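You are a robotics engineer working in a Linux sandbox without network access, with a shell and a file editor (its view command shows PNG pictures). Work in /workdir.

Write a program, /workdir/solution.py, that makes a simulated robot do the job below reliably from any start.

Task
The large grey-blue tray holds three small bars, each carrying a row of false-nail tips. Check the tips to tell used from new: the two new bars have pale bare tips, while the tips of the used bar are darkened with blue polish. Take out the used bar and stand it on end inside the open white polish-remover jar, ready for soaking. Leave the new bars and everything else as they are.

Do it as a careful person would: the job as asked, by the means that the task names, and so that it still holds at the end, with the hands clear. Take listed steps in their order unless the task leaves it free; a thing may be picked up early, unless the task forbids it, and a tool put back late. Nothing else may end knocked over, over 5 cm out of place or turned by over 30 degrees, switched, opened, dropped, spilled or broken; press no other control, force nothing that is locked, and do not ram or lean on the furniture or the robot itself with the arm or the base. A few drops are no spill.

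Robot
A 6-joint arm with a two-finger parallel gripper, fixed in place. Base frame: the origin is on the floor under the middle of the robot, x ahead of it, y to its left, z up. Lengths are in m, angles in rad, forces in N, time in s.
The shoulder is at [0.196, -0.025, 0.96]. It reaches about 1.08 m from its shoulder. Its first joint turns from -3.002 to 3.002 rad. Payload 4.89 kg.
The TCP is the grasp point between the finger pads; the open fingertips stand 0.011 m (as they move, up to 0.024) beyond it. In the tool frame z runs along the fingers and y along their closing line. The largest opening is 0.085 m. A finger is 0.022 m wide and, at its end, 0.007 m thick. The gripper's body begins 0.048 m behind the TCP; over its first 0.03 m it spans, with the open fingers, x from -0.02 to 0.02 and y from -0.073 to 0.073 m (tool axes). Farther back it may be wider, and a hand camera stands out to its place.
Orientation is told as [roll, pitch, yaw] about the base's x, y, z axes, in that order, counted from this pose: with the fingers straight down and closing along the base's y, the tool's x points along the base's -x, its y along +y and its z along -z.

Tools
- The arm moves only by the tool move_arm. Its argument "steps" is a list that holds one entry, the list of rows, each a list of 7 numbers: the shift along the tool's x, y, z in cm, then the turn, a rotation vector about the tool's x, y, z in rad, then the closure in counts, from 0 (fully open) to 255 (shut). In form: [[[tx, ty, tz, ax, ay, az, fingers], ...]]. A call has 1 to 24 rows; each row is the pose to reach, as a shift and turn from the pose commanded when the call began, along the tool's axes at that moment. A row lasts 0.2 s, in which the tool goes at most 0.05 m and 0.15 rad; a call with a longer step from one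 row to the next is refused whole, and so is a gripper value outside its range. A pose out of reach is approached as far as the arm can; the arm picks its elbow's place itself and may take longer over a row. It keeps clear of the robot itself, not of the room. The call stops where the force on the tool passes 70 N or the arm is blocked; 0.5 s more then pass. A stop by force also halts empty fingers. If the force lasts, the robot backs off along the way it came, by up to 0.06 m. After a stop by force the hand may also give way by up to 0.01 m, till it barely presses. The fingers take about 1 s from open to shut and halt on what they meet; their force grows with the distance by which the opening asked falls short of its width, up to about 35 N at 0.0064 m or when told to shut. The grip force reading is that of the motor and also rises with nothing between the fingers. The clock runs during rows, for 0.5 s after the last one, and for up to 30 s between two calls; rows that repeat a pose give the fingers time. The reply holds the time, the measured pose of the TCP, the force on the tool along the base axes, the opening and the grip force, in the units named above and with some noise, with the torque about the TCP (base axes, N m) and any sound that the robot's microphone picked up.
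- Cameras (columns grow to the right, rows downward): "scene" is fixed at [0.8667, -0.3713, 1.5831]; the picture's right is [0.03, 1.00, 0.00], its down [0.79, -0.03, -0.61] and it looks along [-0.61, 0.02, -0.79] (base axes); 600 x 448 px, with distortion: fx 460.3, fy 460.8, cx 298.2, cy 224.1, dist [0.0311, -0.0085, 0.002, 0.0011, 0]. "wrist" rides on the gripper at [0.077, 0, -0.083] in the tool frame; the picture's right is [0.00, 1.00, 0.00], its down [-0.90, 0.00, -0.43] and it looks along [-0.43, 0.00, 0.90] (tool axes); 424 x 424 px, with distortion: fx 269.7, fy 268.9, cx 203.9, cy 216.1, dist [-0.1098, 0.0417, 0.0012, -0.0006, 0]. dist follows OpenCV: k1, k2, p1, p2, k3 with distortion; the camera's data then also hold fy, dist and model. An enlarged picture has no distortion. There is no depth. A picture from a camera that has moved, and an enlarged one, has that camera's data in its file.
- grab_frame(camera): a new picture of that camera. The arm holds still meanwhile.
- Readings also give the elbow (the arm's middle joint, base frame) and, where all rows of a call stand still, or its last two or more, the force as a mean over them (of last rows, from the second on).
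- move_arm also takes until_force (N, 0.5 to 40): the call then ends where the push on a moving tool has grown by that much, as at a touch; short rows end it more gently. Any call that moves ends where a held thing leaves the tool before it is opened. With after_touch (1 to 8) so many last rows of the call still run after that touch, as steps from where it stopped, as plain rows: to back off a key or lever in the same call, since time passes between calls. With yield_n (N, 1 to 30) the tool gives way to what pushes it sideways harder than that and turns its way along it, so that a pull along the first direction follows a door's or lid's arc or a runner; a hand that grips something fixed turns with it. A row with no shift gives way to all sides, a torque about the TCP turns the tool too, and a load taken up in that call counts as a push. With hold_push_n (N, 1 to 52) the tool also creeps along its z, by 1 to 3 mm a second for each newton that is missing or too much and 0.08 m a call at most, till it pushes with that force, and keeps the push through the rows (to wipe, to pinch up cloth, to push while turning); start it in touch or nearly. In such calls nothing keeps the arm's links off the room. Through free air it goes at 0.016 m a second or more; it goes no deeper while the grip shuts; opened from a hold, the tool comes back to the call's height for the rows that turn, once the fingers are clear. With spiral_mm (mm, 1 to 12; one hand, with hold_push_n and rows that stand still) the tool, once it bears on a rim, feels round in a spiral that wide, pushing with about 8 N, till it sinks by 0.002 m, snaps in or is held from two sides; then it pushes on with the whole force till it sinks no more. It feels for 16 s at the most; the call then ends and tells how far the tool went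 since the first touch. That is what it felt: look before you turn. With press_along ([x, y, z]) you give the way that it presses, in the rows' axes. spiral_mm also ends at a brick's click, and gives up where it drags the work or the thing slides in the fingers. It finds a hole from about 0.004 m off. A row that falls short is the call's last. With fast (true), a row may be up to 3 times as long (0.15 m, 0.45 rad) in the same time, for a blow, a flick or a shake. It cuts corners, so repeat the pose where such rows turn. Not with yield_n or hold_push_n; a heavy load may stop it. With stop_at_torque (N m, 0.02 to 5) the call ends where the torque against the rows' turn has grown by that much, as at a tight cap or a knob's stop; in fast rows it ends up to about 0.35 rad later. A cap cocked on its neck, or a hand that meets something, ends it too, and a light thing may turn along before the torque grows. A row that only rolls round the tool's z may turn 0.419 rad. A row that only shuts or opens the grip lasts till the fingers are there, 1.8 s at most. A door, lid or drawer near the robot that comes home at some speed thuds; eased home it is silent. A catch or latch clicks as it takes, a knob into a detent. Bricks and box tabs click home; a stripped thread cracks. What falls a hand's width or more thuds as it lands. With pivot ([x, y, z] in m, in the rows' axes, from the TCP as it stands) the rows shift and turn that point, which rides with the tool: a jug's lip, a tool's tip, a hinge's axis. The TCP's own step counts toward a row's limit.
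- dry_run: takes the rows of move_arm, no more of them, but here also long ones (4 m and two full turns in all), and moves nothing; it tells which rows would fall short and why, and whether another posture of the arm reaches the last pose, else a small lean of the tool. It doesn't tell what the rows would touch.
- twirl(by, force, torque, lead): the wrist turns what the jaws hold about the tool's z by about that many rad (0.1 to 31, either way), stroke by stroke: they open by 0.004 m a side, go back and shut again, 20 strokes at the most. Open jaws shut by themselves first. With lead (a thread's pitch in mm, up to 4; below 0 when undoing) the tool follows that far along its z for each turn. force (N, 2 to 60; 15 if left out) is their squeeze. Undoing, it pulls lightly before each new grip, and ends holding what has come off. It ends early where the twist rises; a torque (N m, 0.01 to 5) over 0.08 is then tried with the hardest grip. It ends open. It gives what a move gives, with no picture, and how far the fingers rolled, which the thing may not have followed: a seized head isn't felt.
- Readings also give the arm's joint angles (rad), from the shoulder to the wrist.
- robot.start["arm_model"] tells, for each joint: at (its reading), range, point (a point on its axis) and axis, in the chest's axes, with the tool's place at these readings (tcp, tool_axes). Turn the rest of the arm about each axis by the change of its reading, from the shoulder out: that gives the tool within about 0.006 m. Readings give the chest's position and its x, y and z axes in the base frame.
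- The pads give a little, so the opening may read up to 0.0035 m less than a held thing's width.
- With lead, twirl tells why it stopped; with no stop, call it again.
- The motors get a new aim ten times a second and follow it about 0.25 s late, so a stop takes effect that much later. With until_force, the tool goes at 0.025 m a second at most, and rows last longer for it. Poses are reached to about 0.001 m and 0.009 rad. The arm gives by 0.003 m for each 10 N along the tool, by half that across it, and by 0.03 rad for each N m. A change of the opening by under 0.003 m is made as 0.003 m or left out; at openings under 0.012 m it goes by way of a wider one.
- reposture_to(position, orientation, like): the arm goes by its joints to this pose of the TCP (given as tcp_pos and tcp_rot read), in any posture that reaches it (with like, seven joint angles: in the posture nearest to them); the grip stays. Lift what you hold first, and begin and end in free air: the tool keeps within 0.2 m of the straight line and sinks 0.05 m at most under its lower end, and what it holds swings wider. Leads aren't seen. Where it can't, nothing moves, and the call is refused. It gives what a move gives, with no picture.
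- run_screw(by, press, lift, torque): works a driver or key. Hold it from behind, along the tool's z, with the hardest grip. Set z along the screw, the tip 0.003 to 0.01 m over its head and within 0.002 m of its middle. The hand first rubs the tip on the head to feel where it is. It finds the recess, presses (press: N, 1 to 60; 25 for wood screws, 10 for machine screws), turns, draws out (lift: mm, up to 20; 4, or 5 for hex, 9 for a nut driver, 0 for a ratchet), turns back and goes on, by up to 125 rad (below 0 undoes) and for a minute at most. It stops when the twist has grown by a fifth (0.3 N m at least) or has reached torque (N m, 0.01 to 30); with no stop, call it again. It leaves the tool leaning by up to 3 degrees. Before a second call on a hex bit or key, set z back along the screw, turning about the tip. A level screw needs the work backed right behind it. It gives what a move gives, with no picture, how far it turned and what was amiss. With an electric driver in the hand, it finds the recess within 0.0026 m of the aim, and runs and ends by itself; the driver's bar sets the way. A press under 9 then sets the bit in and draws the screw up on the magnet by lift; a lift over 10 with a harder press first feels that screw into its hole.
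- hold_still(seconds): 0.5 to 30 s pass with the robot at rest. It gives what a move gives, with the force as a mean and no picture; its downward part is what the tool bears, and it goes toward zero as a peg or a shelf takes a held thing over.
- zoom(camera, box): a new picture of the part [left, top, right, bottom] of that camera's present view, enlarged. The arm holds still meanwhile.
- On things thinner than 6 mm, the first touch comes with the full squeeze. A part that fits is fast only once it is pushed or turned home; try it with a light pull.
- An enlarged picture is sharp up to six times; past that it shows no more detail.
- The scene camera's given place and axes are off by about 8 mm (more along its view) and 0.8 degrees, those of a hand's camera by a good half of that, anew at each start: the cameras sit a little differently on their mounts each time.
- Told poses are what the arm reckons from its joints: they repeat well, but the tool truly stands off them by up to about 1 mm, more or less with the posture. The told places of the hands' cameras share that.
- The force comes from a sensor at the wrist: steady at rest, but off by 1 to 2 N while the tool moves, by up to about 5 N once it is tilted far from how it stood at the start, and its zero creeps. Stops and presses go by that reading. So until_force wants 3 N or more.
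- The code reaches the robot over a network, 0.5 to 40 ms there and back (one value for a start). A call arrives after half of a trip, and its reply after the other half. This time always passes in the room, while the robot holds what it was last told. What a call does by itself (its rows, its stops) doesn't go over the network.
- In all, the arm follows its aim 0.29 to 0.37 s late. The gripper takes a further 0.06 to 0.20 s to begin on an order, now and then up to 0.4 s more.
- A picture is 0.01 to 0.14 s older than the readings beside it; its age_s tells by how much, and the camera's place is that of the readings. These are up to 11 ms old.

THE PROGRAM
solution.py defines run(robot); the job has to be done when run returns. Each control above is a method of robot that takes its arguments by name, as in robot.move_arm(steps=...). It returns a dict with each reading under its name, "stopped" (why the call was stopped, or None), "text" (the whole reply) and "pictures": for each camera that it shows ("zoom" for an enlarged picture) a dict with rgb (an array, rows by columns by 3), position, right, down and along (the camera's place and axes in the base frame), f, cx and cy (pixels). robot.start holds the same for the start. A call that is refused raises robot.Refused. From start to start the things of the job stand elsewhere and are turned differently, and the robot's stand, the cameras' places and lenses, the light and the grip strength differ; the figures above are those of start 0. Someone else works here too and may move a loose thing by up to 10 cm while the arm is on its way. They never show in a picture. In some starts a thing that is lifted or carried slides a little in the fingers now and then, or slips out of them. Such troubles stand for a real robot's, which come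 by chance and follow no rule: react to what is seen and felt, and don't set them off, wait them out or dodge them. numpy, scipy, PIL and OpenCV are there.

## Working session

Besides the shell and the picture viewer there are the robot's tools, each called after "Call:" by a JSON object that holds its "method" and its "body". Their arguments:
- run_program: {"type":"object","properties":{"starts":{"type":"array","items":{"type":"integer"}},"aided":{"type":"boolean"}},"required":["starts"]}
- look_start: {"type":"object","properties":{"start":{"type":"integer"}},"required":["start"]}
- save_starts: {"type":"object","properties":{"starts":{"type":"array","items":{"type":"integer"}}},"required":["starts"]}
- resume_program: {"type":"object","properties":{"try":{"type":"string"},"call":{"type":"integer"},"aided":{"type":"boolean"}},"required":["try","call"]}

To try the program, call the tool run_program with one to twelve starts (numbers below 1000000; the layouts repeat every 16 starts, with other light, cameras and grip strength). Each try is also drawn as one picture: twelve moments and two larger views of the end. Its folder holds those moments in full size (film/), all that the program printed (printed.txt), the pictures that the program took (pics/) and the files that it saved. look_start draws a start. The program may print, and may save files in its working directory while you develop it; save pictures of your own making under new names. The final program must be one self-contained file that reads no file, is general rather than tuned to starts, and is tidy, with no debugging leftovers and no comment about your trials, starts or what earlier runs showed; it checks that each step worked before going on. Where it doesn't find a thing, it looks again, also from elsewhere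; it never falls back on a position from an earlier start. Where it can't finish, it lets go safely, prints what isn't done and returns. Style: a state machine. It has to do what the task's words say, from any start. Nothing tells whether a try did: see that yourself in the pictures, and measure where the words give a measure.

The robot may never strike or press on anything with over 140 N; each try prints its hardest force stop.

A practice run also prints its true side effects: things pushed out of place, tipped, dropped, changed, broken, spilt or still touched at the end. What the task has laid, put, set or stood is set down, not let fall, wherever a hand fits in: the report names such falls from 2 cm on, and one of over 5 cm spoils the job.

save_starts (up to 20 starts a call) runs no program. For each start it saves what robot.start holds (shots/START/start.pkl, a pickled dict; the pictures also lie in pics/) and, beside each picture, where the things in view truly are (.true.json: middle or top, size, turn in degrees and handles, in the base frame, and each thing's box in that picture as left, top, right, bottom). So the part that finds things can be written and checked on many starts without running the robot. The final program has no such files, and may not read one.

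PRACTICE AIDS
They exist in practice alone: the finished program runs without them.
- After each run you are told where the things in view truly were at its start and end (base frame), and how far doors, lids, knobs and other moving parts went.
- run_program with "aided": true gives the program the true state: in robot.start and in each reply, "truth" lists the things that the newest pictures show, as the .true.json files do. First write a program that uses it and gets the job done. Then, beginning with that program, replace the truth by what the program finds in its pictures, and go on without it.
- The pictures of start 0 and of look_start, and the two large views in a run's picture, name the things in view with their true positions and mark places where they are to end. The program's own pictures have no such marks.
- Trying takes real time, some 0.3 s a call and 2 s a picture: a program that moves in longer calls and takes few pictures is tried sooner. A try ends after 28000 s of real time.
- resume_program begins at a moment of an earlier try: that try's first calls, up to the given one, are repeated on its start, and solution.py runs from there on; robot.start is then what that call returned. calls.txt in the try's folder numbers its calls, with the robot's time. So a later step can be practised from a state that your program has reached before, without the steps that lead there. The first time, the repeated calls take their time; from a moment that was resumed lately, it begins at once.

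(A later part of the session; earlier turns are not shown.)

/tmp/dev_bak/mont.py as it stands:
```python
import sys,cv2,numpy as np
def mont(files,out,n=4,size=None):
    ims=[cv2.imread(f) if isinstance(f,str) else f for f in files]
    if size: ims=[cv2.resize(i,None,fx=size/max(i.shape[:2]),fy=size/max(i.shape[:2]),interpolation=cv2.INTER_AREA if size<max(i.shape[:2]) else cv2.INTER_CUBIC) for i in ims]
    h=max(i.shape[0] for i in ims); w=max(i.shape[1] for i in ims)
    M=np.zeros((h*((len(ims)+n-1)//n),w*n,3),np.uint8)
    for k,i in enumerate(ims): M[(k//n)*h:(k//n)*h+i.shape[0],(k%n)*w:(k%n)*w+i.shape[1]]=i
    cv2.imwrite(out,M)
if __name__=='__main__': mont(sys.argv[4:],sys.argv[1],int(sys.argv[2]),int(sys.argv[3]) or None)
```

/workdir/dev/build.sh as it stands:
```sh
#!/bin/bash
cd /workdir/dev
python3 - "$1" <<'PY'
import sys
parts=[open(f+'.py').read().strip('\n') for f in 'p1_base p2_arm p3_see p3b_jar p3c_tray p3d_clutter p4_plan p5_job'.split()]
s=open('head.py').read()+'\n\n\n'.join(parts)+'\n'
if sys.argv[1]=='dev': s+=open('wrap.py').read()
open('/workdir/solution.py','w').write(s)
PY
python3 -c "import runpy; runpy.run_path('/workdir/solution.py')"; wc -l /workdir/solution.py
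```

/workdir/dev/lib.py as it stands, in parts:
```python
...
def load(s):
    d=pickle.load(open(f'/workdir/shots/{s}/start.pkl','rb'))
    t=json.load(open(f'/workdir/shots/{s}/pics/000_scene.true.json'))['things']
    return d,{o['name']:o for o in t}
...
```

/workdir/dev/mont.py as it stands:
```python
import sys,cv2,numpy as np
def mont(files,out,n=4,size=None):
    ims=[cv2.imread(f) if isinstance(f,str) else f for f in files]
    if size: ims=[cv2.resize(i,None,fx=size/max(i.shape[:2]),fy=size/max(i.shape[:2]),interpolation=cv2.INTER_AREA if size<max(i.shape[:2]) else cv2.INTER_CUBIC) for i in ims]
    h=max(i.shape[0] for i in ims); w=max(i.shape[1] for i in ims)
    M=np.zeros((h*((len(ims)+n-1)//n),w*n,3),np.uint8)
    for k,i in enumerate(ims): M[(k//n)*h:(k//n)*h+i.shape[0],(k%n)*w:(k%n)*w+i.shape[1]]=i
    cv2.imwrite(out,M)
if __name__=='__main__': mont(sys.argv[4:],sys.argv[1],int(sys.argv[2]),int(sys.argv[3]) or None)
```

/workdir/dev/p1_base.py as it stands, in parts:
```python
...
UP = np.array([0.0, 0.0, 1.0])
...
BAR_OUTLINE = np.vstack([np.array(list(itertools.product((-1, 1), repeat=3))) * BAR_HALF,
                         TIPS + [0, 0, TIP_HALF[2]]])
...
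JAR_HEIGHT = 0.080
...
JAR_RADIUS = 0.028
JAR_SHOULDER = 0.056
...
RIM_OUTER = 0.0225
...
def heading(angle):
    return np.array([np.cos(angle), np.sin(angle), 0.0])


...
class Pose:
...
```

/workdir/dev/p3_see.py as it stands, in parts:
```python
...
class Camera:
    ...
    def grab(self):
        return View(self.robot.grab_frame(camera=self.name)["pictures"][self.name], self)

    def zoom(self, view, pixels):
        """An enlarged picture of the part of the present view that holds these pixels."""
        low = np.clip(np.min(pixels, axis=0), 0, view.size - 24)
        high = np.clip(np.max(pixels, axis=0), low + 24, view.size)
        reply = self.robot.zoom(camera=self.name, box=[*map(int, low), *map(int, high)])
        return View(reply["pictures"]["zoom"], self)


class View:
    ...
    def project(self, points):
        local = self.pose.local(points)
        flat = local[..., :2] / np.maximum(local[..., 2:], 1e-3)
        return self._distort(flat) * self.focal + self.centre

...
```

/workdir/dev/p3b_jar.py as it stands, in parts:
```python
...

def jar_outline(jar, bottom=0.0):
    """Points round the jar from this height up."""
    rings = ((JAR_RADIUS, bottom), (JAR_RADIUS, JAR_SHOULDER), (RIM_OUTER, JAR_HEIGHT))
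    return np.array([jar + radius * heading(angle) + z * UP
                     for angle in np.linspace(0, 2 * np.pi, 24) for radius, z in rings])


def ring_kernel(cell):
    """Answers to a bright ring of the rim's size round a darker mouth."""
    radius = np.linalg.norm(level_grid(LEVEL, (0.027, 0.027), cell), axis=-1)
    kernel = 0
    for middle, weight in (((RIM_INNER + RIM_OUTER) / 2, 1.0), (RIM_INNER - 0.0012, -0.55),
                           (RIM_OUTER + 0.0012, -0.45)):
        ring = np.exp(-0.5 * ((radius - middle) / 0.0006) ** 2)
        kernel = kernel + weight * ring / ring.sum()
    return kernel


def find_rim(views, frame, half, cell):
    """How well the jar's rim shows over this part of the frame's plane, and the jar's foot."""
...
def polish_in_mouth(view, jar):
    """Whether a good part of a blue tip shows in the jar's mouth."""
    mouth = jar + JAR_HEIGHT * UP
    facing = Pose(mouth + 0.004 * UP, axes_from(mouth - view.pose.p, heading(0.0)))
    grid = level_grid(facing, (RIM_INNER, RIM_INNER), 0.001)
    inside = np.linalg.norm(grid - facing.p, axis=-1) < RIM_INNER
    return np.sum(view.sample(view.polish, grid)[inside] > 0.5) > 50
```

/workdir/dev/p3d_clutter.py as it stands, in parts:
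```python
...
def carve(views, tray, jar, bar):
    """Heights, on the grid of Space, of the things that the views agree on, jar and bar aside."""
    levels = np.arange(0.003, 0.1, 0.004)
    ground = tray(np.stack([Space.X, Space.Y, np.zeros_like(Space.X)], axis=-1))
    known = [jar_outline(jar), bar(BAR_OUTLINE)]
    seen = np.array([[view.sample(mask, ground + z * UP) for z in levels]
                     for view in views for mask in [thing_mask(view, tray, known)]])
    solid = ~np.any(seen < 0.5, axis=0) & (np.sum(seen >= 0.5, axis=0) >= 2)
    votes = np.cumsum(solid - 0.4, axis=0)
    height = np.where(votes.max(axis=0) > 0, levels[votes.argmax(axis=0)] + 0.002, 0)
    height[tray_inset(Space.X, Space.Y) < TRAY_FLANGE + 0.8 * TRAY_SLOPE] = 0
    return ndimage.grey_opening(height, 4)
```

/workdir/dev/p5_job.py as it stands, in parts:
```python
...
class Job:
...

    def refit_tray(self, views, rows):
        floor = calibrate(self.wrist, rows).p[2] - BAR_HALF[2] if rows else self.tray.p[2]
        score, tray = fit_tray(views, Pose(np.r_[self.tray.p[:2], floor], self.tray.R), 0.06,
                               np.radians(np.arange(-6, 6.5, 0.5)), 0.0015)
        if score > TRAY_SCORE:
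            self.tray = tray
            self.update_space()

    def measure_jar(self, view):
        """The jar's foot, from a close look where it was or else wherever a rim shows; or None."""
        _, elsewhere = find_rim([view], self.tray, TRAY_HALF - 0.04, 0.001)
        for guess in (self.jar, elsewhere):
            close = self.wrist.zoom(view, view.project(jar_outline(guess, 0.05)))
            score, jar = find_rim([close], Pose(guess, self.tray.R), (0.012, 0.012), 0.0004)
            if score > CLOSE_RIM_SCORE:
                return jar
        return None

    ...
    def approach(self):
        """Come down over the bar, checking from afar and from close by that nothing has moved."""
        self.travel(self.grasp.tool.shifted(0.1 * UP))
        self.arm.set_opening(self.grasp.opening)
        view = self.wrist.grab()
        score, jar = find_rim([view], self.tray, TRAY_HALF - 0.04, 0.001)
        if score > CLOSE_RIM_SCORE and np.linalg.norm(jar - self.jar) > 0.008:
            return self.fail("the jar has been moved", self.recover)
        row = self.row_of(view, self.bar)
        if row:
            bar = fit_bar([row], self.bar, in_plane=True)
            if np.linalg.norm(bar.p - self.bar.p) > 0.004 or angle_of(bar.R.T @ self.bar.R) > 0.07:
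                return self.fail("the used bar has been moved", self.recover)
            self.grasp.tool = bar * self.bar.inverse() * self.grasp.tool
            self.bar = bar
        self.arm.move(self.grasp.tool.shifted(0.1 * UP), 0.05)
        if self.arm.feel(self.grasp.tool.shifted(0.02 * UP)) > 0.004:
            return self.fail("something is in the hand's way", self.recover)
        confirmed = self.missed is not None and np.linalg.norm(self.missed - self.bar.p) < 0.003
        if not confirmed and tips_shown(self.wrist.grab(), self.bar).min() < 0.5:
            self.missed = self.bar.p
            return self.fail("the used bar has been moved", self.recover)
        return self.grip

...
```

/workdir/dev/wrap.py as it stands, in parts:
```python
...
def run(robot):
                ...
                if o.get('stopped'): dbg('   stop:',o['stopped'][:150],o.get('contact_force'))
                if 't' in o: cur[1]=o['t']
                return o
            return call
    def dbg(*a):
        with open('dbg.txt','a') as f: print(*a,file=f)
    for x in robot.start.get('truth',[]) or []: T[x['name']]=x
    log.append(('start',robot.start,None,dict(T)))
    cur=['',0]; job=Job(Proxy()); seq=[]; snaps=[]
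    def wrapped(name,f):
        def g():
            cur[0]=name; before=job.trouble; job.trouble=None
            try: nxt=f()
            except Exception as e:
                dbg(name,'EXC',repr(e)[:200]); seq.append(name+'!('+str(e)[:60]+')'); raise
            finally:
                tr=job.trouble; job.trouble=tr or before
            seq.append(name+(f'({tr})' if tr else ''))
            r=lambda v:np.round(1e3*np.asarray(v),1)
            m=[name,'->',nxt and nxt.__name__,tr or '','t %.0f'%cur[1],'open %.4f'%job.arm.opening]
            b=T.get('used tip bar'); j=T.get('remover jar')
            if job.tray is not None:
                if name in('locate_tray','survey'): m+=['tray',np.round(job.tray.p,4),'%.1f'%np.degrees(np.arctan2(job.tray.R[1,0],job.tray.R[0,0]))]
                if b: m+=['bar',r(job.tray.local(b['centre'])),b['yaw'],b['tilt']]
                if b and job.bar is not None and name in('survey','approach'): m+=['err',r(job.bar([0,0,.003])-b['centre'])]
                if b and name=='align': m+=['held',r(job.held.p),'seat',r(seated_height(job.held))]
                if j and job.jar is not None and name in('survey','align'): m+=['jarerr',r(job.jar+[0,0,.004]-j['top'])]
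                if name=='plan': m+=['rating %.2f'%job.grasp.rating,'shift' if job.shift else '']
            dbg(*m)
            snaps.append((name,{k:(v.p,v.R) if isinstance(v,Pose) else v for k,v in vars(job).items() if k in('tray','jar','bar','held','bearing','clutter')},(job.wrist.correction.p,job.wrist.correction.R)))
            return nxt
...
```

Call:
{"method": "run_program", "body": {"starts": [1,112,159], "aided": true}}

```text
start 1: the program ran to its end; ended at 220 s after 179 calls; force stops 0; side effects: none; picture: runs/016_start1/film.png
truly, at the start (base frame, m): used tip bar middle [0.502, -0.417, 0.855], turned 45.0 degrees; remover jar top [0.421, -0.397, 0.85], turned -55.0 degrees; powder case middle [0.474, -0.264, 0.871], turned -45.0 degrees; lipstick cap middle [0.38, -0.352, 0.898], turned -45.0 degrees; nail remover jar middle [0.421, -0.397, 0.886], turned -55.0 degrees; lipstick middle [0.38, -0.352, 0.879], turned -45.0 degrees; plastic tray middle [0.507, -0.405, 0.862], turned -45.0 degrees; bare tip bar middle [0.615, -0.431, 0.855], turned -45.0 degrees; bare tip bar middle [0.537, -0.509, 0.855], turned -45.0 degrees
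truly, at the end (base frame, m): used tip bar middle [0.504, -0.417, 0.855], turned 46.0 degrees; remover jar top [0.421, -0.397, 0.85], turned -55.0 degrees; plastic tray middle [0.507, -0.405, 0.862], turned -45.0 degrees; nail remover jar middle [0.421, -0.397, 0.886], turned -55.0 degrees; bare tip bar middle [0.615, -0.431, 0.855], turned -45.0 degrees; powder case middle [0.474, -0.264, 0.871], turned -45.0 degrees; lipstick cap middle [0.38, -0.352, 0.898], turned -45.0 degrees; bare tip bar middle [0.537, -0.509, 0.855], turned -45.0 degrees; lipstick middle [0.38, -0.352, 0.879], turned -45.0 degrees; lid middle [0.559, -0.672, 0.852], turned -45.0 degrees
truly, parts that move: keepsake box lid turns from 0 (shut) to 125 (open) degrees: -0 at the start, -0 to -0 on the way, -0 at the end
Not done: the used bar is not standing in the jar, as None.
locate_tray enter survey approach stand_up align align(the jar has been moved) seek_jar stand_up align align(the jar has been moved) seek_jar stand_up align align(the jar has been moved) seek_jar stand_up align align(the jar has been moved) seek_jar stand_up align align(the jar has been moved) seek_jar stand_up align align(the jar has been moved) seek_jar stand_up align align(the jar has been moved) seek_jar stand_up align align(the jar has been moved) seek_jar put_back recover give_up

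start 112: the program ran to its end; ended at 412 s after 265 calls; force stops 0; side effects: tip bar was dropped, not set down; picture: runs/016_start112/film.png
truly, at the start (base frame, m): used tip bar middle [0.608, -0.453, 0.855], turned 45.0 degrees; remover jar top [0.602, -0.376, 0.85], turned 135.0 degrees; lipstick cap middle [0.486, -0.387, 0.898], turned -45.0 degrees; lipstick middle [0.486, -0.387, 0.879], turned -45.0 degrees
truly, at the end (base frame, m): used tip bar middle [0.682, -0.436, 0.859], turned -75.0 degrees; remover jar top [0.602, -0.376, 0.85], turned 135.0 degrees; nail remover jar middle [0.602, -0.376, 0.886], turned 135.0 degrees; plastic tray middle [0.613, -0.441, 0.862], turned -45.0 degrees; bare tip bar middle [0.643, -0.544, 0.855], turned -45.0 degrees; bare tip bar middle [0.73, -0.465, 0.855], turned -54.0 degrees; lipstick cap middle [0.486, -0.387, 0.898], turned -45.0 degrees; lipstick middle [0.486, -0.387, 0.879], turned -45.0 degrees; powder case middle [0.58, -0.3, 0.871], turned -45.0 degrees; lid middle [0.665, -0.707, 0.852], turned -45.0 degrees; plastic mug middle [0.898, -0.462, 0.848], turned 125.0 degrees; face mask box middle [0.909, -0.371, 0.824], turned -51.0 degrees
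truly, parts that move: keepsake box lid turns from 0 (shut) to 125 (open) degrees: -0 at the start, -0 to -0 on the way, -0 at the end
Not done: the used bar is not standing in the jar, as None.
locate_tray enter survey approach move_aside approach stand_up align(the jar has been moved) seek_jar stand_up align(the jar has been moved) seek_jar stand_up align(the jar has been moved) seek_jar!(stopped in row 9: the held thing left the tool; the commande) recover survey approach(the used bar has been moved) recover survey plan(there is no room to grasp the used bar) survey approach grip(the fingers missed the used bar) recover survey approach(the used bar has been moved) recover survey approach grip(the fingers missed the used bar) recover survey approach(the used bar has been moved) recover survey recover give_up

start 159: the program ran to its end; ended at 224 s after 169 calls; force stops 0; side effects: none; picture: runs/016_start159/film.png
truly, at the start (base frame, m): used tip bar middle [0.573, -0.488, 0.855], turned 45.0 degrees; remover jar top [0.524, -0.445, 0.85], turned 123.0 degrees
truly, at the end (base frame, m): used tip bar middle [0.573, -0.478, 0.855], turned 45.0 degrees; remover jar top [0.524, -0.445, 0.85], turned 123.0 degrees; nail remover jar middle [0.524, -0.445, 0.886], turned 123.0 degrees; plastic tray middle [0.578, -0.476, 0.862], turned -45.0 degrees; bare tip bar middle [0.686, -0.502, 0.855], turned -45.0 degrees; powder case middle [0.545, -0.335, 0.871], turned -45.0 degrees; lipstick cap middle [0.451, -0.423, 0.898], turned -45.0 degrees; bare tip bar middle [0.608, -0.58, 0.855], turned -45.0 degrees; lipstick middle [0.451, -0.423, 0.879], turned -45.0 degrees; lid middle [0.63, -0.742, 0.852], turned -45.0 degrees
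truly, parts that move: keepsake box lid turns from 0 (shut) to 125 (open) degrees: -0 at the start, -0 to -0 on the way, -0 at the end
Not done: the used bar is not standing in the jar, as None.
locate_tray enter survey approach stand_up align(the jar has been moved) seek_jar stand_up align(the jar has been moved) seek_jar stand_up align(the jar has been moved) seek_jar stand_up align(the jar has been moved) seek_jar stand_up align(the jar has been moved) seek_jar stand_up align(the jar has been moved) seek_jar stand_up align(the jar has been moved) seek_jar stand_up align(the jar has been moved) seek_jar put_back recover give_up
```

```bash
cd /workdir/dev; head -12 ../runs/016_start1/dbg.txt | cut -c1-230; echo; cut -c1-230 ../runs/016_start112/dbg.txt; python3 - <<'EOF'
import pickle,cv2
from mont import mont
ims=[]
for r in('016_start1','016_start159'):
    L=[e for e in pickle.load(open(f'/workdir/runs/{r}/log.pkl','rb')) if e[0].startswith('align')][:6]
    ims+=[list(e[1]['pictures'].values())[0]['rgb'][...,::-1] for e in L]
mont(ims,'/tmp/a.png',6,320)
EOF
```

```text
locate_tray -> enter  t 0 open 0.0851 tray [ 0.5111 -0.405   0.8489] -47.0 bar [  2.6 -14.8   6.1] 45.0 0
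enter -> survey  t 3 open 0.0851 bar [  2.6 -14.8   6.1] 45.0 0
survey -> plan  t 28 open 0.0851 tray [ 0.5102 -0.4059  0.8453] -45.0 bar [  2.1 -13.6   9.7] 45.0 0 err [ 0.2  0.8 -0.7] jarerr [ 0.1  1.  -0.7]
plan -> approach  t 28 open 0.0851 bar [  2.1 -13.6   9.7] 45.0 0 rating 2.50 
approach -> grip  t 40 open 0.0375 bar [  2.1 -13.6   9.7] 45.0 0 err [-0.2  0.3 -0.7]
grip -> stand_up  t 44 open 0.0260 bar [  2.1 -13.6   9.7] 45.0 0
stand_up -> align  t 54 open 0.0260 bar [-71.5 -54.6 160.7] 48.0 90
align -> align  t 56 open 0.0260 bar [-71.5 -54.6 137.7] -48.0 90 held [26.7  0.7 45.8] seat 9.9 jarerr [ 0.4  0.7 -0.7]
align -> seek_jar the jar has been moved t 56 open 0.0260 bar [-71.5 -54.6 137.7] -47.0 90 held [26.4  0.7 46.1] seat 9.9 jarerr [ 0.4  0.7 -0.7]
seek_jar -> stand_up  t 69 open 0.0260 bar [-124.5   25.3  173.7] -31.0 60
stand_up -> align  t 73 open 0.0260 bar [-72.9 -54.6 161.7] -17.0 90
align -> align  t 75 open 0.0260 bar [-72.2 -53.9 137.7] -75.0 89 held [26.7  0.7 45.9] seat 9.9 jarerr [ 0.2  0.8 -0.7]

locate_tray -> enter  t 0 open 0.0852 tray [ 0.622  -0.441   0.8364] -45.5 bar [ -1.3 -18.4  18.6] 45.0 0
enter -> survey  t 10 open 0.0852 bar [ -1.3 -18.4  18.6] 45.0 0
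survey -> plan  t 35 open 0.0852 tray [ 0.6156 -0.4409  0.8456] -45.0 bar [  3.2 -14.    9.4] 45.0 0 err [ 0.5  0.8 -0.4] jarerr [ 0.9  0.2 -0.4]
plan -> approach  t 35 open 0.0852 bar [  3.2 -14.    9.4] 45.0 0 rating 1.62 shift
approach -> grip  t 48 open 0.0384 bar [  3.2 -14.    9.4] 45.0 0 err [ 0.6  1.2 -0.4]
grip -> move_aside  t 52 open 0.0261 bar [  2.5 -13.2   9.4] 44.0 0
move_aside -> plan  t 62 open 0.0381 bar [  2.5 -13.2   9.4] 14.0 0
plan -> approach  t 62 open 0.0381 bar [  2.5 -13.2   9.4] 14.0 0 rating 2.50 
approach -> grip  t 73 open 0.0381 bar [  2.5 -13.2   9.4] 14.0 0 err [-0.2  0.1 -0.4]
grip -> stand_up  t 77 open 0.0261 bar [  2.5 -13.2   9.4] 15.0 0
stand_up -> align  t 87 open 0.0261 bar [-55.5  39.1 161.4] -36.0 90
align -> seek_jar the jar has been moved t 87 open 0.0261 bar [-55.5  39.1 161.4] -35.0 90 held [25.9  0.5 46.2] seat 10.3 jarerr [ 0.9  0.2 -0.4]
seek_jar -> stand_up  t 100 open 0.0261 bar [-121.9   23.5  166.4] -26.0 67
stand_up -> align  t 104 open 0.0261 bar [-53.4  32.7 155.4] 70.0 97
align -> seek_jar the jar has been moved t 104 open 0.0261 bar [-53.4  32.7 155.4] 70.0 97 held [26.3  0.3 54. ] seat 4.0 jarerr [ 0.9  0.2 -0.4]
seek_jar -> stand_up  t 116 open 0.0261 bar [-119.8   22.8  160.4] -21.0 72
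stand_up -> align  t 120 open 0.0261 bar [-54.1  34.8 157.4] 78.0 94
align -> seek_jar the jar has been moved t 120 open 0.0261 bar [-54.1  34.8 157.4] 78.0 94 held [25.8  0.6 59. ] seat 4.0 jarerr [ 0.9  0.2 -0.4]
   stop: stopped in row 9: the held thing left the tool; the commanded pose is now the measured one [-0.2, 0.1, -0.1]
seek_jar EXC Halted('stopped in row 9: the held thing left the tool; the commanded pose is now the measured one')
recover -> survey  t 127 open 0.0852 bar [34.3 35.5 13.4] -75.0 121
survey -> plan  t 145 open 0.0852 tray [ 0.6156 -0.4409  0.8456] -45.0 bar [34.3 35.5 13.4] -75.0 121 err [ 9.2  6.3 -2.3] jarerr [ 0.9  0.2 -0.4]
plan -> approach  t 145 open 0.0852 bar [34.3 35.5 13.4] -75.0 121 rating 1.81 shift
approach -> recover the used bar has been moved t 163 open 0.0384 bar [34.3 35.5 13.4] -75.0 121 err [ 9.2  6.3 -2.3]
recover -> survey  t 168 open 0.0852 bar [34.3 35.5 13.4] -75.0 121
survey -> plan  t 188 open 0.0852 tray [ 0.6156 -0.4409  0.8456] -45.0 bar [34.3 35.5 13.4] -75.0 121 err [-24.6 -53.2 -54.3] jarerr [ 0.9  0.2 -0.4]
plan -> survey there is no room to grasp the used bar t 188 open 0.0852 bar [34.3 35.5 13.4] -75.0 121 rating -83.33 
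survey -> plan  t 215 open 0.0852 tray [ 0.6156 -0.4409  0.8456] -45.0 bar [34.3 35.5 13.4] -75.0 121 err [ 9.4  6.4 -2.1] jarerr [ 0.9  0.2 -0.4]
plan -> approach  t 215 open 0.0852 bar [34.3 35.5 13.4] -75.0 121 rating 1.81 shift
approach -> grip  t 234 open 0.0384 bar [34.3 35.5 13.4] -75.0 121 err [ 9.4  6.4 -2.1]
grip -> recover the fingers missed the used bar t 240 open 0.0381 bar [40.  44.  13.4] -75.0 90
recover -> survey  t 246 open 0.0852 bar [40.  44.  13.4] -75.0 90
survey -> plan  t 266 open 0.0852 tray [ 0.6156 -0.4409  0.8456] -45.0 bar [40.  44.  13.4] -75.0 90 err [ 6.9  3.4 -2. ] jarerr [ 0.9  0.2 -0.4]
plan -> approach  t 266 open 0.0852 bar [40.  44.  13.4] -75.0 90 rating 1.71 shift
approach -> recover the used bar has been moved t 284 open 0.0375 bar [40.  44.  13.4] -75.0 90 err [ 7.3  3.7 -2. ]
recover -> survey  t 289 open 0.0849 bar [40.  44.  13.4] -75.0 90
survey -> plan  t 309 open 0.0849 tray [ 0.6156 -0.4409  0.8456] -45.0 bar [40.  44.  13.4] -75.0 90 err [ 6.8  3.  -2.7] jarerr [ 0.9  0.2 -0.4]
plan -> approach  t 309 open 0.0849 bar [40.  44.  13.4] -75.0 90 rating 1.71 shift
approach -> grip  t 327 open 0.0384 bar [40.  44.  13.4] -75.0 90 err [ 7.5  3.5 -2.6]
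grip -> recover the fingers missed the used bar t 333 open 0.0381 bar [43.5 50.4 13.4] -75.0 90
recover -> survey  t 339 open 0.0852 bar [43.5 50.4 13.4] -75.0 90
survey -> plan  t 359 open 0.0852 tray [ 0.6156 -0.4409  0.8456] -45.0 bar [43.5 50.4 13.4] -75.0 90 err [ 6.3  2.3 -2.8] jarerr [ 0.9  0.2 -0.4]
plan -> approach  t 359 open 0.0852 bar [43.5 50.4 13.4] -75.0 90 rating 1.71 shift
approach -> recover the used bar has been moved t 374 open 0.0384 bar [43.5 50.4 13.4] -75.0 90 err [ 6.6  2.4 -2.8]
recover -> survey  t 380 open 0.0852 bar [43.5 50.4 13.4] -75.0 90
survey -> plan  t 408 open 0.0852 tray [ 0.6156 -0.4409  0.8456] -45.0 bar [43.5 50.4 13.4] -75.0 90 err [ 6.5  2.6 -2.5] jarerr [ 0.9  0.2 -0.4]
recover -> survey  t 412 open 0.0852 bar [43.5 50.4 13.4] -75.0 90
give_up -> None  t 412 open 0.0852 bar [43.5 50.4 13.4] -75.0 90
real 713 s
```

View /tmp/a.png

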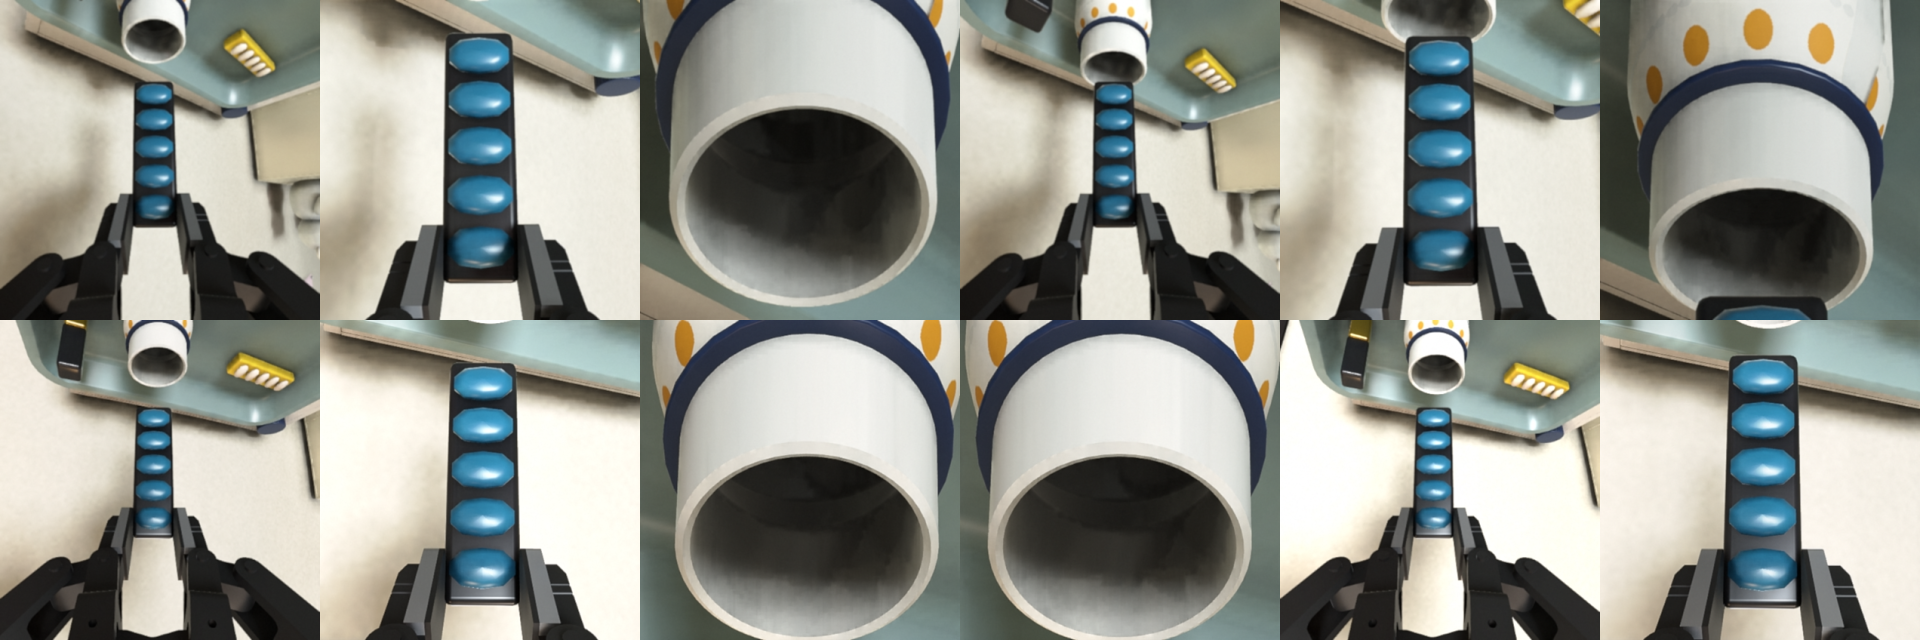

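```bash
cd /workdir/dev
python3 - <<'EOF'
s=open('p3b_jar.py').read()
i=s.index('def jar_outline'); j=s.index('def ring_kernel')
s=s[:i]+'''def jar_rings(jar, *rings):
    """Points on level circles round the jar's axis, each given by its radius and height."""
    return np.array([jar + radius * heading(angle) + z * UP
                     for angle in np.linspace(0, 2 * np.pi, 24) for radius, z in rings])


'''+s[j:]
open('p3b_jar.py','w').write(s)
s=open('p3d_clutter.py').read()
s=s.replace("known = [jar_outline(jar), bar(BAR_OUTLINE)]","known = [jar_rings(jar, (JAR_RADIUS, 0), (JAR_RADIUS, JAR_SHOULDER), (RIM_OUTER, JAR_HEIGHT)),\n             bar(BAR_OUTLINE)]")
open('p3d_clutter.py','w').write(s)
s=open('p5_job.py').read()
s=s.replace('''            close = self.wrist.zoom(view, view.project(jar_outline(guess, 0.05)))
            score, jar = find_rim([close], Pose(guess, self.tray.R), (0.012, 0.012), 0.0004)
''','''            score, jar = find_rim([self.mouth_of(view, guess)], Pose(guess, self.tray.R),
                                  (0.012, 0.012), 0.0004)
''')
s=s.replace('''        view = self.wrist.grab()
        if polish_in_mouth(self.wrist.zoom(view, view.project(jar_outline(self.jar, 0.05))), self.jar):
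''','''        if polish_in_mouth(self.mouth_of(self.wrist.grab(), self.jar), self.jar):
''')
s=s.replace('''    def refit_tray(''','''    def mouth_of(self, view, jar):
        return self.wrist.zoom(view, view.project(jar_rings(jar, (0.04, JAR_HEIGHT))))

    def refit_tray(''')
open('p5_job.py','w').write(s)
s=open('wrap.py').read()
s=s.replace("cur[0]=name; before=job.trouble; job.trouble=None","cur[0]=name; fails.clear()").replace("""            finally:
                tr=job.trouble; job.trouble=tr or before
""","            tr=fails[-1] if fails else None\n").replace("seq=[]; snaps=[]","seq=[]; snaps=[]; fails=[]; f0=job.fail; job.fail=lambda t,s:(fails.append(t),f0(t,s))[1]")
open('wrap.py','w').write(s)
EOF
./build.sh dev
```

```text
1264 /workdir/solution.py
```

Call:
{"method": "run_program", "body": {"starts": [112,159,151,23,135,144,123,1], "aided": true}}

```text
start 112: the program ran to its end; ended at 104 s after 70 calls; force stops 0; side effects: none; picture: runs/017_start112/film.png
truly, at the start (base frame, m): used tip bar middle [0.608, -0.453, 0.855], turned 45.0 degrees; remover jar top [0.602, -0.376, 0.85], turned 135.0 degrees; lipstick cap middle [0.486, -0.387, 0.898], turned -45.0 degrees; lipstick middle [0.486, -0.387, 0.879], turned -45.0 degrees
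truly, at the end (base frame, m): used tip bar middle [0.604, -0.375, 0.896], turned -30.0 degrees; remover jar top [0.602, -0.376, 0.85], turned 135.0 degrees; nail remover jar middle [0.602, -0.376, 0.886], turned 135.0 degrees; powder case middle [0.58, -0.3, 0.871], turned -45.0 degrees; lipstick cap middle [0.486, -0.387, 0.898], turned -45.0 degrees; plastic tray middle [0.613, -0.441, 0.862], turned -45.0 degrees; lipstick middle [0.486, -0.387, 0.879], turned -45.0 degrees; bare tip bar middle [0.721, -0.467, 0.855], turned -45.0 degrees; bare tip bar middle [0.643, -0.544, 0.855], turned -45.0 degrees; lid middle [0.665, -0.707, 0.852], turned -45.0 degrees
Done: the used bar stands on end in the jar.
locate_tray enter survey approach move_aside approach stand_up align align insert

start 159: the program ran to its end; ended at 96 s after 74 calls; force stops 0; side effects: none; picture: runs/017_start159/film.png
truly, at the start (base frame, m): used tip bar middle [0.573, -0.488, 0.855], turned 45.0 degrees; remover jar top [0.524, -0.445, 0.85], turned 123.0 degrees
truly, at the end (base frame, m): used tip bar middle [0.524, -0.442, 0.896], turned -45.0 degrees; remover jar top [0.524, -0.445, 0.85], turned 123.0 degrees; lipstick cap middle [0.451, -0.423, 0.898], turned -45.0 degrees; nail remover jar middle [0.524, -0.445, 0.886], turned 123.0 degrees; powder case middle [0.545, -0.335, 0.871], turned -45.0 degrees; lipstick middle [0.451, -0.423, 0.879], turned -45.0 degrees; plastic tray middle [0.578, -0.476, 0.862], turned -45.0 degrees; bare tip bar middle [0.686, -0.502, 0.855], turned -45.0 degrees; bare tip bar middle [0.608, -0.58, 0.855], turned -45.0 degrees; lid middle [0.63, -0.742, 0.852], turned -45.0 degrees
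Done: the used bar stands on end in the jar.
locate_tray enter survey approach stand_up align align insert

start 151: the program ran to its end; ended at 97 s after 69 calls; force stops 0; side effects: none; picture: runs/017_start151/film.png
truly, at the start (base frame, m): used tip bar middle [0.537, -0.523, 0.855], turned 45.0 degrees; remover jar top [0.56, -0.414, 0.85], turned -56.0 degrees; lipstick cap middle [0.416, -0.458, 0.898], turned -45.0 degrees; lipstick middle [0.416, -0.458, 0.879], turned -45.0 degrees; powder case middle [0.509, -0.371, 0.871], turned -45.0 degrees; nail remover jar middle [0.56, -0.414, 0.886], turned -56.0 degrees; plastic tray middle [0.542, -0.511, 0.862], turned -45.0 degrees; bare tip bar middle [0.573, -0.615, 0.855], turned -45.0 degrees; bare tip bar middle [0.651, -0.537, 0.855], turned -45.0 degrees
truly, at the end (base frame, m): used tip bar middle [0.559, -0.41, 0.896], turned 112.0 degrees; remover jar top [0.56, -0.414, 0.85], turned -56.0 degrees; nail remover jar middle [0.56, -0.414, 0.886], turned -56.0 degrees; powder case middle [0.509, -0.371, 0.871], turned -45.0 degrees; lipstick cap middle [0.416, -0.458, 0.898], turned -45.0 degrees; plastic tray middle [0.542, -0.511, 0.862], turned -45.0 degrees; lipstick middle [0.416, -0.458, 0.879], turned -45.0 degrees; bare tip bar middle [0.651, -0.537, 0.855], turned -45.0 degrees; bare tip bar middle [0.573, -0.615, 0.855], turned -45.0 degrees
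Done: the used bar stands on end in the jar.
locate_tray enter survey approach move_aside approach stand_up align align insert

start 23: the program ran to its end; ended at 115 s after 89 calls; force stops 0; side effects: none; picture: runs/017_start23/film.png
truly, at the start (base frame, m): used tip bar middle [0.538, -0.523, 0.855], turned 45.0 degrees; remover jar top [0.56, -0.414, 0.85], turned -56.0 degrees; lipstick cap middle [0.416, -0.458, 0.898], turned -45.0 degrees
truly, at the end (base frame, m): used tip bar middle [0.558, -0.411, 0.896], turned 116.0 degrees; remover jar top [0.56, -0.414, 0.85], turned -56.0 degrees; nail remover jar middle [0.56, -0.414, 0.886], turned -56.0 degrees; powder case middle [0.509, -0.37, 0.871], turned -45.0 degrees; lipstick cap middle [0.416, -0.458, 0.898], turned -45.0 degrees; plastic tray middle [0.543, -0.511, 0.862], turned -45.0 degrees; lipstick middle [0.416, -0.458, 0.879], turned -45.0 degrees; bare tip bar middle [0.651, -0.537, 0.855], turned -45.0 degrees; bare tip bar middle [0.573, -0.615, 0.855], turned -45.0 degrees
Done: the used bar stands on end in the jar.
locate_tray enter survey approach move_aside approach stand_up align align insert

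start 135: the program ran to its end; ended at 112 s after 70 calls; force stops 0; side effects: none; picture: runs/017_start135/film.png
truly, at the start (base frame, m): used tip bar middle [0.538, -0.523, 0.855], turned 45.0 degrees; remover jar top [0.56, -0.414, 0.85], turned -56.0 degrees; lipstick cap middle [0.416, -0.458, 0.898], turned -45.0 degrees; lipstick middle [0.416, -0.458, 0.879], turned -45.0 degrees; powder case middle [0.509, -0.37, 0.871], turned -45.0 degrees; nail remover jar middle [0.56, -0.414, 0.886], turned -56.0 degrees; plastic tray middle [0.543, -0.511, 0.862], turned -45.0 degrees
truly, at the end (base frame, m): used tip bar middle [0.561, -0.411, 0.896], turned 106.0 degrees; remover jar top [0.56, -0.414, 0.85], turned -56.0 degrees; nail remover jar middle [0.56, -0.414, 0.886], turned -56.0 degrees; powder case middle [0.509, -0.37, 0.871], turned -45.0 degrees; lipstick cap middle [0.416, -0.458, 0.898], turned -45.0 degrees; plastic tray middle [0.543, -0.511, 0.862], turned -45.0 degrees; lipstick middle [0.416, -0.458, 0.879], turned -45.0 degrees; bare tip bar middle [0.651, -0.537, 0.855], turned -45.0 degrees; bare tip bar middle [0.573, -0.615, 0.855], turned -45.0 degrees
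Done: the used bar stands on end in the jar.
locate_tray enter survey approach move_aside approach stand_up align align insert

start 144: the program ran to its end; ended at 154 s after 101 calls; force stops 0; side effects: none; picture: runs/017_start144/film.png
truly, at the start (base frame, m): used tip bar middle [0.608, -0.452, 0.855], turned 45.0 degrees; remover jar top [0.603, -0.376, 0.85], turned 135.0 degrees; lipstick cap middle [0.487, -0.387, 0.898], turned -45.0 degrees; lipstick middle [0.487, -0.387, 0.879], turned -45.0 degrees; powder case middle [0.58, -0.3, 0.871], turned -45.0 degrees; nail remover jar middle [0.603, -0.376, 0.886], turned 135.0 degrees; plastic tray middle [0.613, -0.44, 0.862], turned -45.0 degrees
truly, at the end (base frame, m): used tip bar middle [0.603, -0.372, 0.896], turned -19.0 degrees; remover jar top [0.603, -0.376, 0.85], turned 135.0 degrees; nail remover jar middle [0.603, -0.376, 0.886], turned 135.0 degrees; powder case middle [0.58, -0.3, 0.871], turned -45.0 degrees; lipstick cap middle [0.487, -0.387, 0.898], turned -45.0 degrees; plastic tray middle [0.613, -0.44, 0.862], turned -45.0 degrees; lipstick middle [0.487, -0.387, 0.879], turned -45.0 degrees; bare tip bar middle [0.721, -0.466, 0.855], turned -45.0 degrees; bare tip bar middle [0.644, -0.544, 0.855], turned -45.0 degrees; plastic mug middle [0.898, -0.462, 0.848], turned 125.0 degrees; lid middle [0.665, -0.707, 0.852], turned -45.0 degrees
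truly, parts that move: keepsake box lid turns from 0 (shut) to 125 (open) degrees: -0 at the start, -0 to -0 on the way, -0 at the end
Done: the used bar stands on end in the jar.
locate_tray enter survey approach(the used bar has been moved) recover survey approach move_aside approach stand_up align align insert

start 123: the program ran to its end; ended at 95 s after 72 calls; force stops 0; side effects: none; picture: runs/017_start123/film.png
truly, at the start (base frame, m): used tip bar middle [0.573, -0.488, 0.855], turned 45.0 degrees; remover jar top [0.485, -0.48, 0.85], turned -175.0 degrees
truly, at the end (base frame, m): used tip bar middle [0.485, -0.476, 0.896], turned 17.0 degrees; remover jar top [0.485, -0.48, 0.85], turned -175.0 degrees; lipstick cap middle [0.451, -0.423, 0.898], turned -45.0 degrees; nail remover jar middle [0.485, -0.48, 0.886], turned -175.0 degrees; powder case middle [0.545, -0.335, 0.871], turned -45.0 degrees; plastic tray middle [0.578, -0.476, 0.862], turned -45.0 degrees; bare tip bar middle [0.608, -0.58, 0.855], turned -45.0 degrees; bare tip bar middle [0.686, -0.502, 0.855], turned -45.0 degrees; lid middle [0.63, -0.742, 0.852], turned -45.0 degrees; plastic mug middle [0.863, -0.497, 0.848], turned 125.0 degrees
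Done: the used bar stands on end in the jar.
locate_tray enter survey approach stand_up align align insert

start 1: the program ran to its end; ended at 71 s after 52 calls; force stops 0; side effects: none; picture: runs/017_start1/film.png
truly, at the start (base frame, m): used tip bar middle [0.502, -0.417, 0.855], turned 45.0 degrees; remover jar top [0.421, -0.397, 0.85], turned -55.0 degrees; powder case middle [0.474, -0.264, 0.871], turned -45.0 degrees; lipstick cap middle [0.38, -0.352, 0.898], turned -45.0 degrees; nail remover jar middle [0.421, -0.397, 0.886], turned -55.0 degrees; lipstick middle [0.38, -0.352, 0.879], turned -45.0 degrees; plastic tray middle [0.507, -0.405, 0.862], turned -45.0 degrees; bare tip bar middle [0.615, -0.431, 0.855], turned -45.0 degrees; bare tip bar middle [0.537, -0.509, 0.855], turned -45.0 degrees
truly, at the end (base frame, m): used tip bar middle [0.421, -0.394, 0.896], turned 116.0 degrees; remover jar top [0.421, -0.397, 0.85], turned -55.0 degrees; lipstick cap middle [0.38, -0.352, 0.898], turned -45.0 degrees; nail remover jar middle [0.421, -0.397, 0.886], turned -55.0 degrees; lipstick middle [0.38, -0.352, 0.879], turned -45.0 degrees; powder case middle [0.474, -0.264, 0.871], turned -45.0 degrees; plastic tray middle [0.507, -0.405, 0.862], turned -45.0 degrees; bare tip bar middle [0.537, -0.509, 0.855], turned -45.0 degrees; bare tip bar middle [0.615, -0.431, 0.855], turned -45.0 degrees; lid middle [0.559, -0.672, 0.852], turned -45.0 degrees
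Done: the used bar stands on end in the jar.
locate_tray enter survey approach stand_up align align insert
```

```bash
cd /workdir/runs; for r in 017_*; do echo "== $r"; grep -E "stop|align|insert|release|verify|real|EXC" $r/dbg.txt | cut -c1-200; done; cut -c1-200 017_start144/dbg.txt | head -12
```

```text
== 017_start1
stand_up -> align  t 55 open 0.0260 bar [-71.5 -54.7 160.7] 58.0 90
align -> align  t 57 open 0.0260 bar [-71.5 -54.7 137.7] -56.0 90 held [27.1  0.4 46.2] seat 9.4 jarerr [ 0.4  0.7 -0.7]
align -> insert  t 59 open 0.0260 bar [-71.5 -54.7 136.7] -53.0 90 held [27.3  0.5 46.3] seat 9.2 jarerr [ 0.4  0.7 -0.7]
insert -> release  t 65 open 0.0260 bar [-71.5 -54.7  56.7] -57.0 90
release -> verify  t 71 open 0.0400 bar [-71.5 -54.7  50.7] 116.0 90
verify -> finish  t 71 open 0.0400 bar [-71.5 -54.7  50.7] 116.0 90
real 159 s
== 017_start112
stand_up -> align  t 88 open 0.0261 bar [-56.3  38.4 160.8] -10.0 90
align -> align  t 90 open 0.0261 bar [-55.5  37.7 135.8] -92.0 90 held [26.3  0.3 45.1] seat 10.7 jarerr [ 1.2 -1.3 -0.8]
align -> insert  t 92 open 0.0261 bar [-56.3  37.  135.8] -93.0 90 held [26.5  0.1 45. ] seat 10.6 jarerr [ 0.9 -1.6 -0.8]
insert -> release  t 97 open 0.0261 bar [-54.8  37.   55.8] -94.0 90
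release -> verify  t 104 open 0.0399 bar [-54.8  38.4  50.8] -30.0 90
verify -> finish  t 104 open 0.0399 bar [-54.8  38.4  50.8] -30.0 90
real 237 s
== 017_start123
stand_up -> align  t 81 open 0.0259 bar [-68.1 -67.5 161.7] -134.0 90
align -> align  t 82 open 0.0259 bar [-67.4 -68.2 135.7] -26.0 90 held [26.4  0.6 45.9] seat 10.1 jarerr [-0.  -0.5 -0.7]
align -> insert  t 84 open 0.0259 bar [-67.4 -68.2 136.7] -25.0 90 held [26.3  0.4 46.2] seat 10.1 jarerr [-0.  -0.5 -0.7]
insert -> release  t 90 open 0.0259 bar [-68.1 -67.5  56.7] -68.0 89
release -> verify  t 95 open 0.0400 bar [-68.8 -66.8  50.7] 17.0 90
verify -> finish  t 95 open 0.0400 bar [-68.8 -66.8  50.7] 17.0 90
real 220 s
== 017_start135
stand_up -> align  t 97 open 0.0259 bar [-58.   79.  158.7] 77.0 95
align -> align  t 99 open 0.0259 bar [-60.1  82.5 135.7] -97.0 89 held [25.9  0.1 50.1] seat 7.0 jarerr [-0.3 -0.3  0.3]
align -> insert  t 100 open 0.0259 bar [-60.1  82.5 134.7] -108.0 90 held [25.6  0.  50.4] seat 7.1 jarerr [ 0.  -0.6  0.3]
insert -> release  t 106 open 0.0259 bar [-60.1  82.5  52.7] -100.0 89
release -> verify  t 112 open 0.0396 bar [-60.9  83.2  49.7] 106.0 90
verify -> finish  t 112 open 0.0396 bar [-60.9  83.2  49.7] 106.0 90
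real 246 s
== 017_start144
stand_up -> align  t 139 open 0.0260 bar [-54.1  35.3 161.4] 71.0 95
align -> align  t 141 open 0.0260 bar [-56.2  38.9 136.4] -89.0 90 held [25.9  1.3 46.8] seat 9.9 jarerr [ 1.2 -0.3 -0.4]
align -> insert  t 142 open 0.0260 bar [-55.5  39.6 136.4] -99.0 89 held [26.2  0.9 46.8] seat 9.7 jarerr [ 0.6  0.3 -0.4]
insert -> release  t 148 open 0.0260 bar [-56.2  38.9  54.4] -67.0 89
release -> verify  t 154 open 0.0395 bar [-56.9  39.6  50.4] -19.0 90
verify -> finish  t 154 open 0.0395 bar [-56.9  39.6  50.4] -19.0 90
real 302 s
== 017_start151
stand_up -> align  t 82 open 0.0259 bar [-59.7  81.8 160.2] -107.0 90
align -> align  t 84 open 0.0259 bar [-59.7  80.4 136.2] -111.0 90 held [25.8  0.3 45.9] seat 10.6 jarerr [ 0.1 -1.9 -1.2]
align -> insert  t 85 open 0.0259 bar [-58.3  80.4 136.2] -107.0 90 held [25.9  0.8 46. ] seat 10.5 jarerr [ 0.6 -2.5 -1.2]
insert -> release  t 91 open 0.0259 bar [-59.7  81.8  57.2] -78.0 89
release -> verify  t 97 open 0.0396 bar [-62.6  81.8  51.2] 112.0 90
verify -> finish  t 97 open 0.0396 bar [-62.6  81.8  51.2] 112.0 90
real 215 s
== 017_start159
stand_up -> align  t 81 open 0.0261 bar [-62.7 -14.6 158.7] 34.0 90
align -> align  t 83 open 0.0261 bar [-61.9 -15.3 135.7] -74.0 90 held [28.5  0.6 47.3] seat 7.6 jarerr [ 0.6 -0.5 -0.7]
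align -> insert  t 84 open 0.0261 bar [-61.2 -14.6 136.7] -102.0 89 held [28.8  0.8 47.4] seat 7.2 jarerr [ 0.9 -0.3 -0.7]
insert -> release  t 90 open 0.0261 bar [-62.6 -16.1  53.7] -75.0 90
release -> verify  t 96 open 0.0396 bar [-63.4 -15.4  50.7] -45.0 90
verify -> finish  t 96 open 0.0396 bar [-63.4 -15.4  50.7] -45.0 90
real 210 s
== 017_start23
stand_up -> align  t 100 open 0.0260 bar [-60.5  81.9 162.3] 2.0 90
align -> align  t 102 open 0.0260 bar [-59.8  82.6 136.3] -109.0 89 held [25.5  0.8 45. ] seat 11.3 jarerr [ 0.1 -2.2 -1.3]
align -> insert  t 103 open 0.0260 bar [-59.8  82.6 137.3] -109.0 89 held [25.5  0.7 45.1] seat 11.2 jarerr [ 0.1 -1.7 -1.3]
insert -> release  t 109 open 0.0260 bar [-60.5  81.9  58.3] -57.0 90
release -> verify  t 114 open 0.0400 bar [-62.6  81.2  51.3] 116.0 90
verify -> finish  t 114 open 0.0400 bar [-62.6  81.2  51.3] 116.0 90
real 262 s
locate_tray -> enter  t 0 open 0.0851 tray [ 0.6051 -0.4329  0.8465] -45.0 bar [ 15.6 -11.5   8.5] 45.0 0
enter -> survey  t 20 open 0.0851 bar [ 15.6 -11.5   8.5] 45.0 0
survey -> plan  t 45 open 0.0851 tray [ 0.6147 -0.4403  0.8456] -45.5 bar [  3.6 -12.9   9.4] 45.0 0 err [-0.4  0.5 -0.4] jarerr [-0.5  0.8 -0.4]
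plan -> approach  t 45 open 0.0851 bar [  3.6 -12.9   9.4] 45.0 0 rating 1.61 shift
approach -> recover the used bar has been moved t 57 open 0.0381 bar [22.9 52.3  9.4] 45.0 0 err [-60.4 -31.7  -0.4]
recover -> survey  t 62 open 0.0848 bar [22.9 52.3  9.4] 45.0 0
survey -> plan  t 88 open 0.0848 tray [ 0.6147 -0.4403  0.8456] -45.5 bar [22.9 52.3  9.4] 45.0 0 err [-1.   0.4 -0.8] jarerr [-0.5  0.8 -0.4]
plan -> approach  t 88 open 0.0848 bar [22.9 52.3  9.4] 45.0 0 rating 1.54 shift
approach -> grip  t 100 open 0.0384 bar [22.9 52.3  9.4] 45.0 0 err [-1.2  1.1 -0.8]
grip -> move_aside  t 104 open 0.0260 bar [21.5 52.3  9.4] 45.0 0
move_aside -> plan  t 114 open 0.0381 bar [ 8.2 37.3  9.4] 45.0 0
plan -> approach  t 114 open 0.0381 bar [ 8.2 37.3  9.4] 45.0 0 rating 2.40 
```

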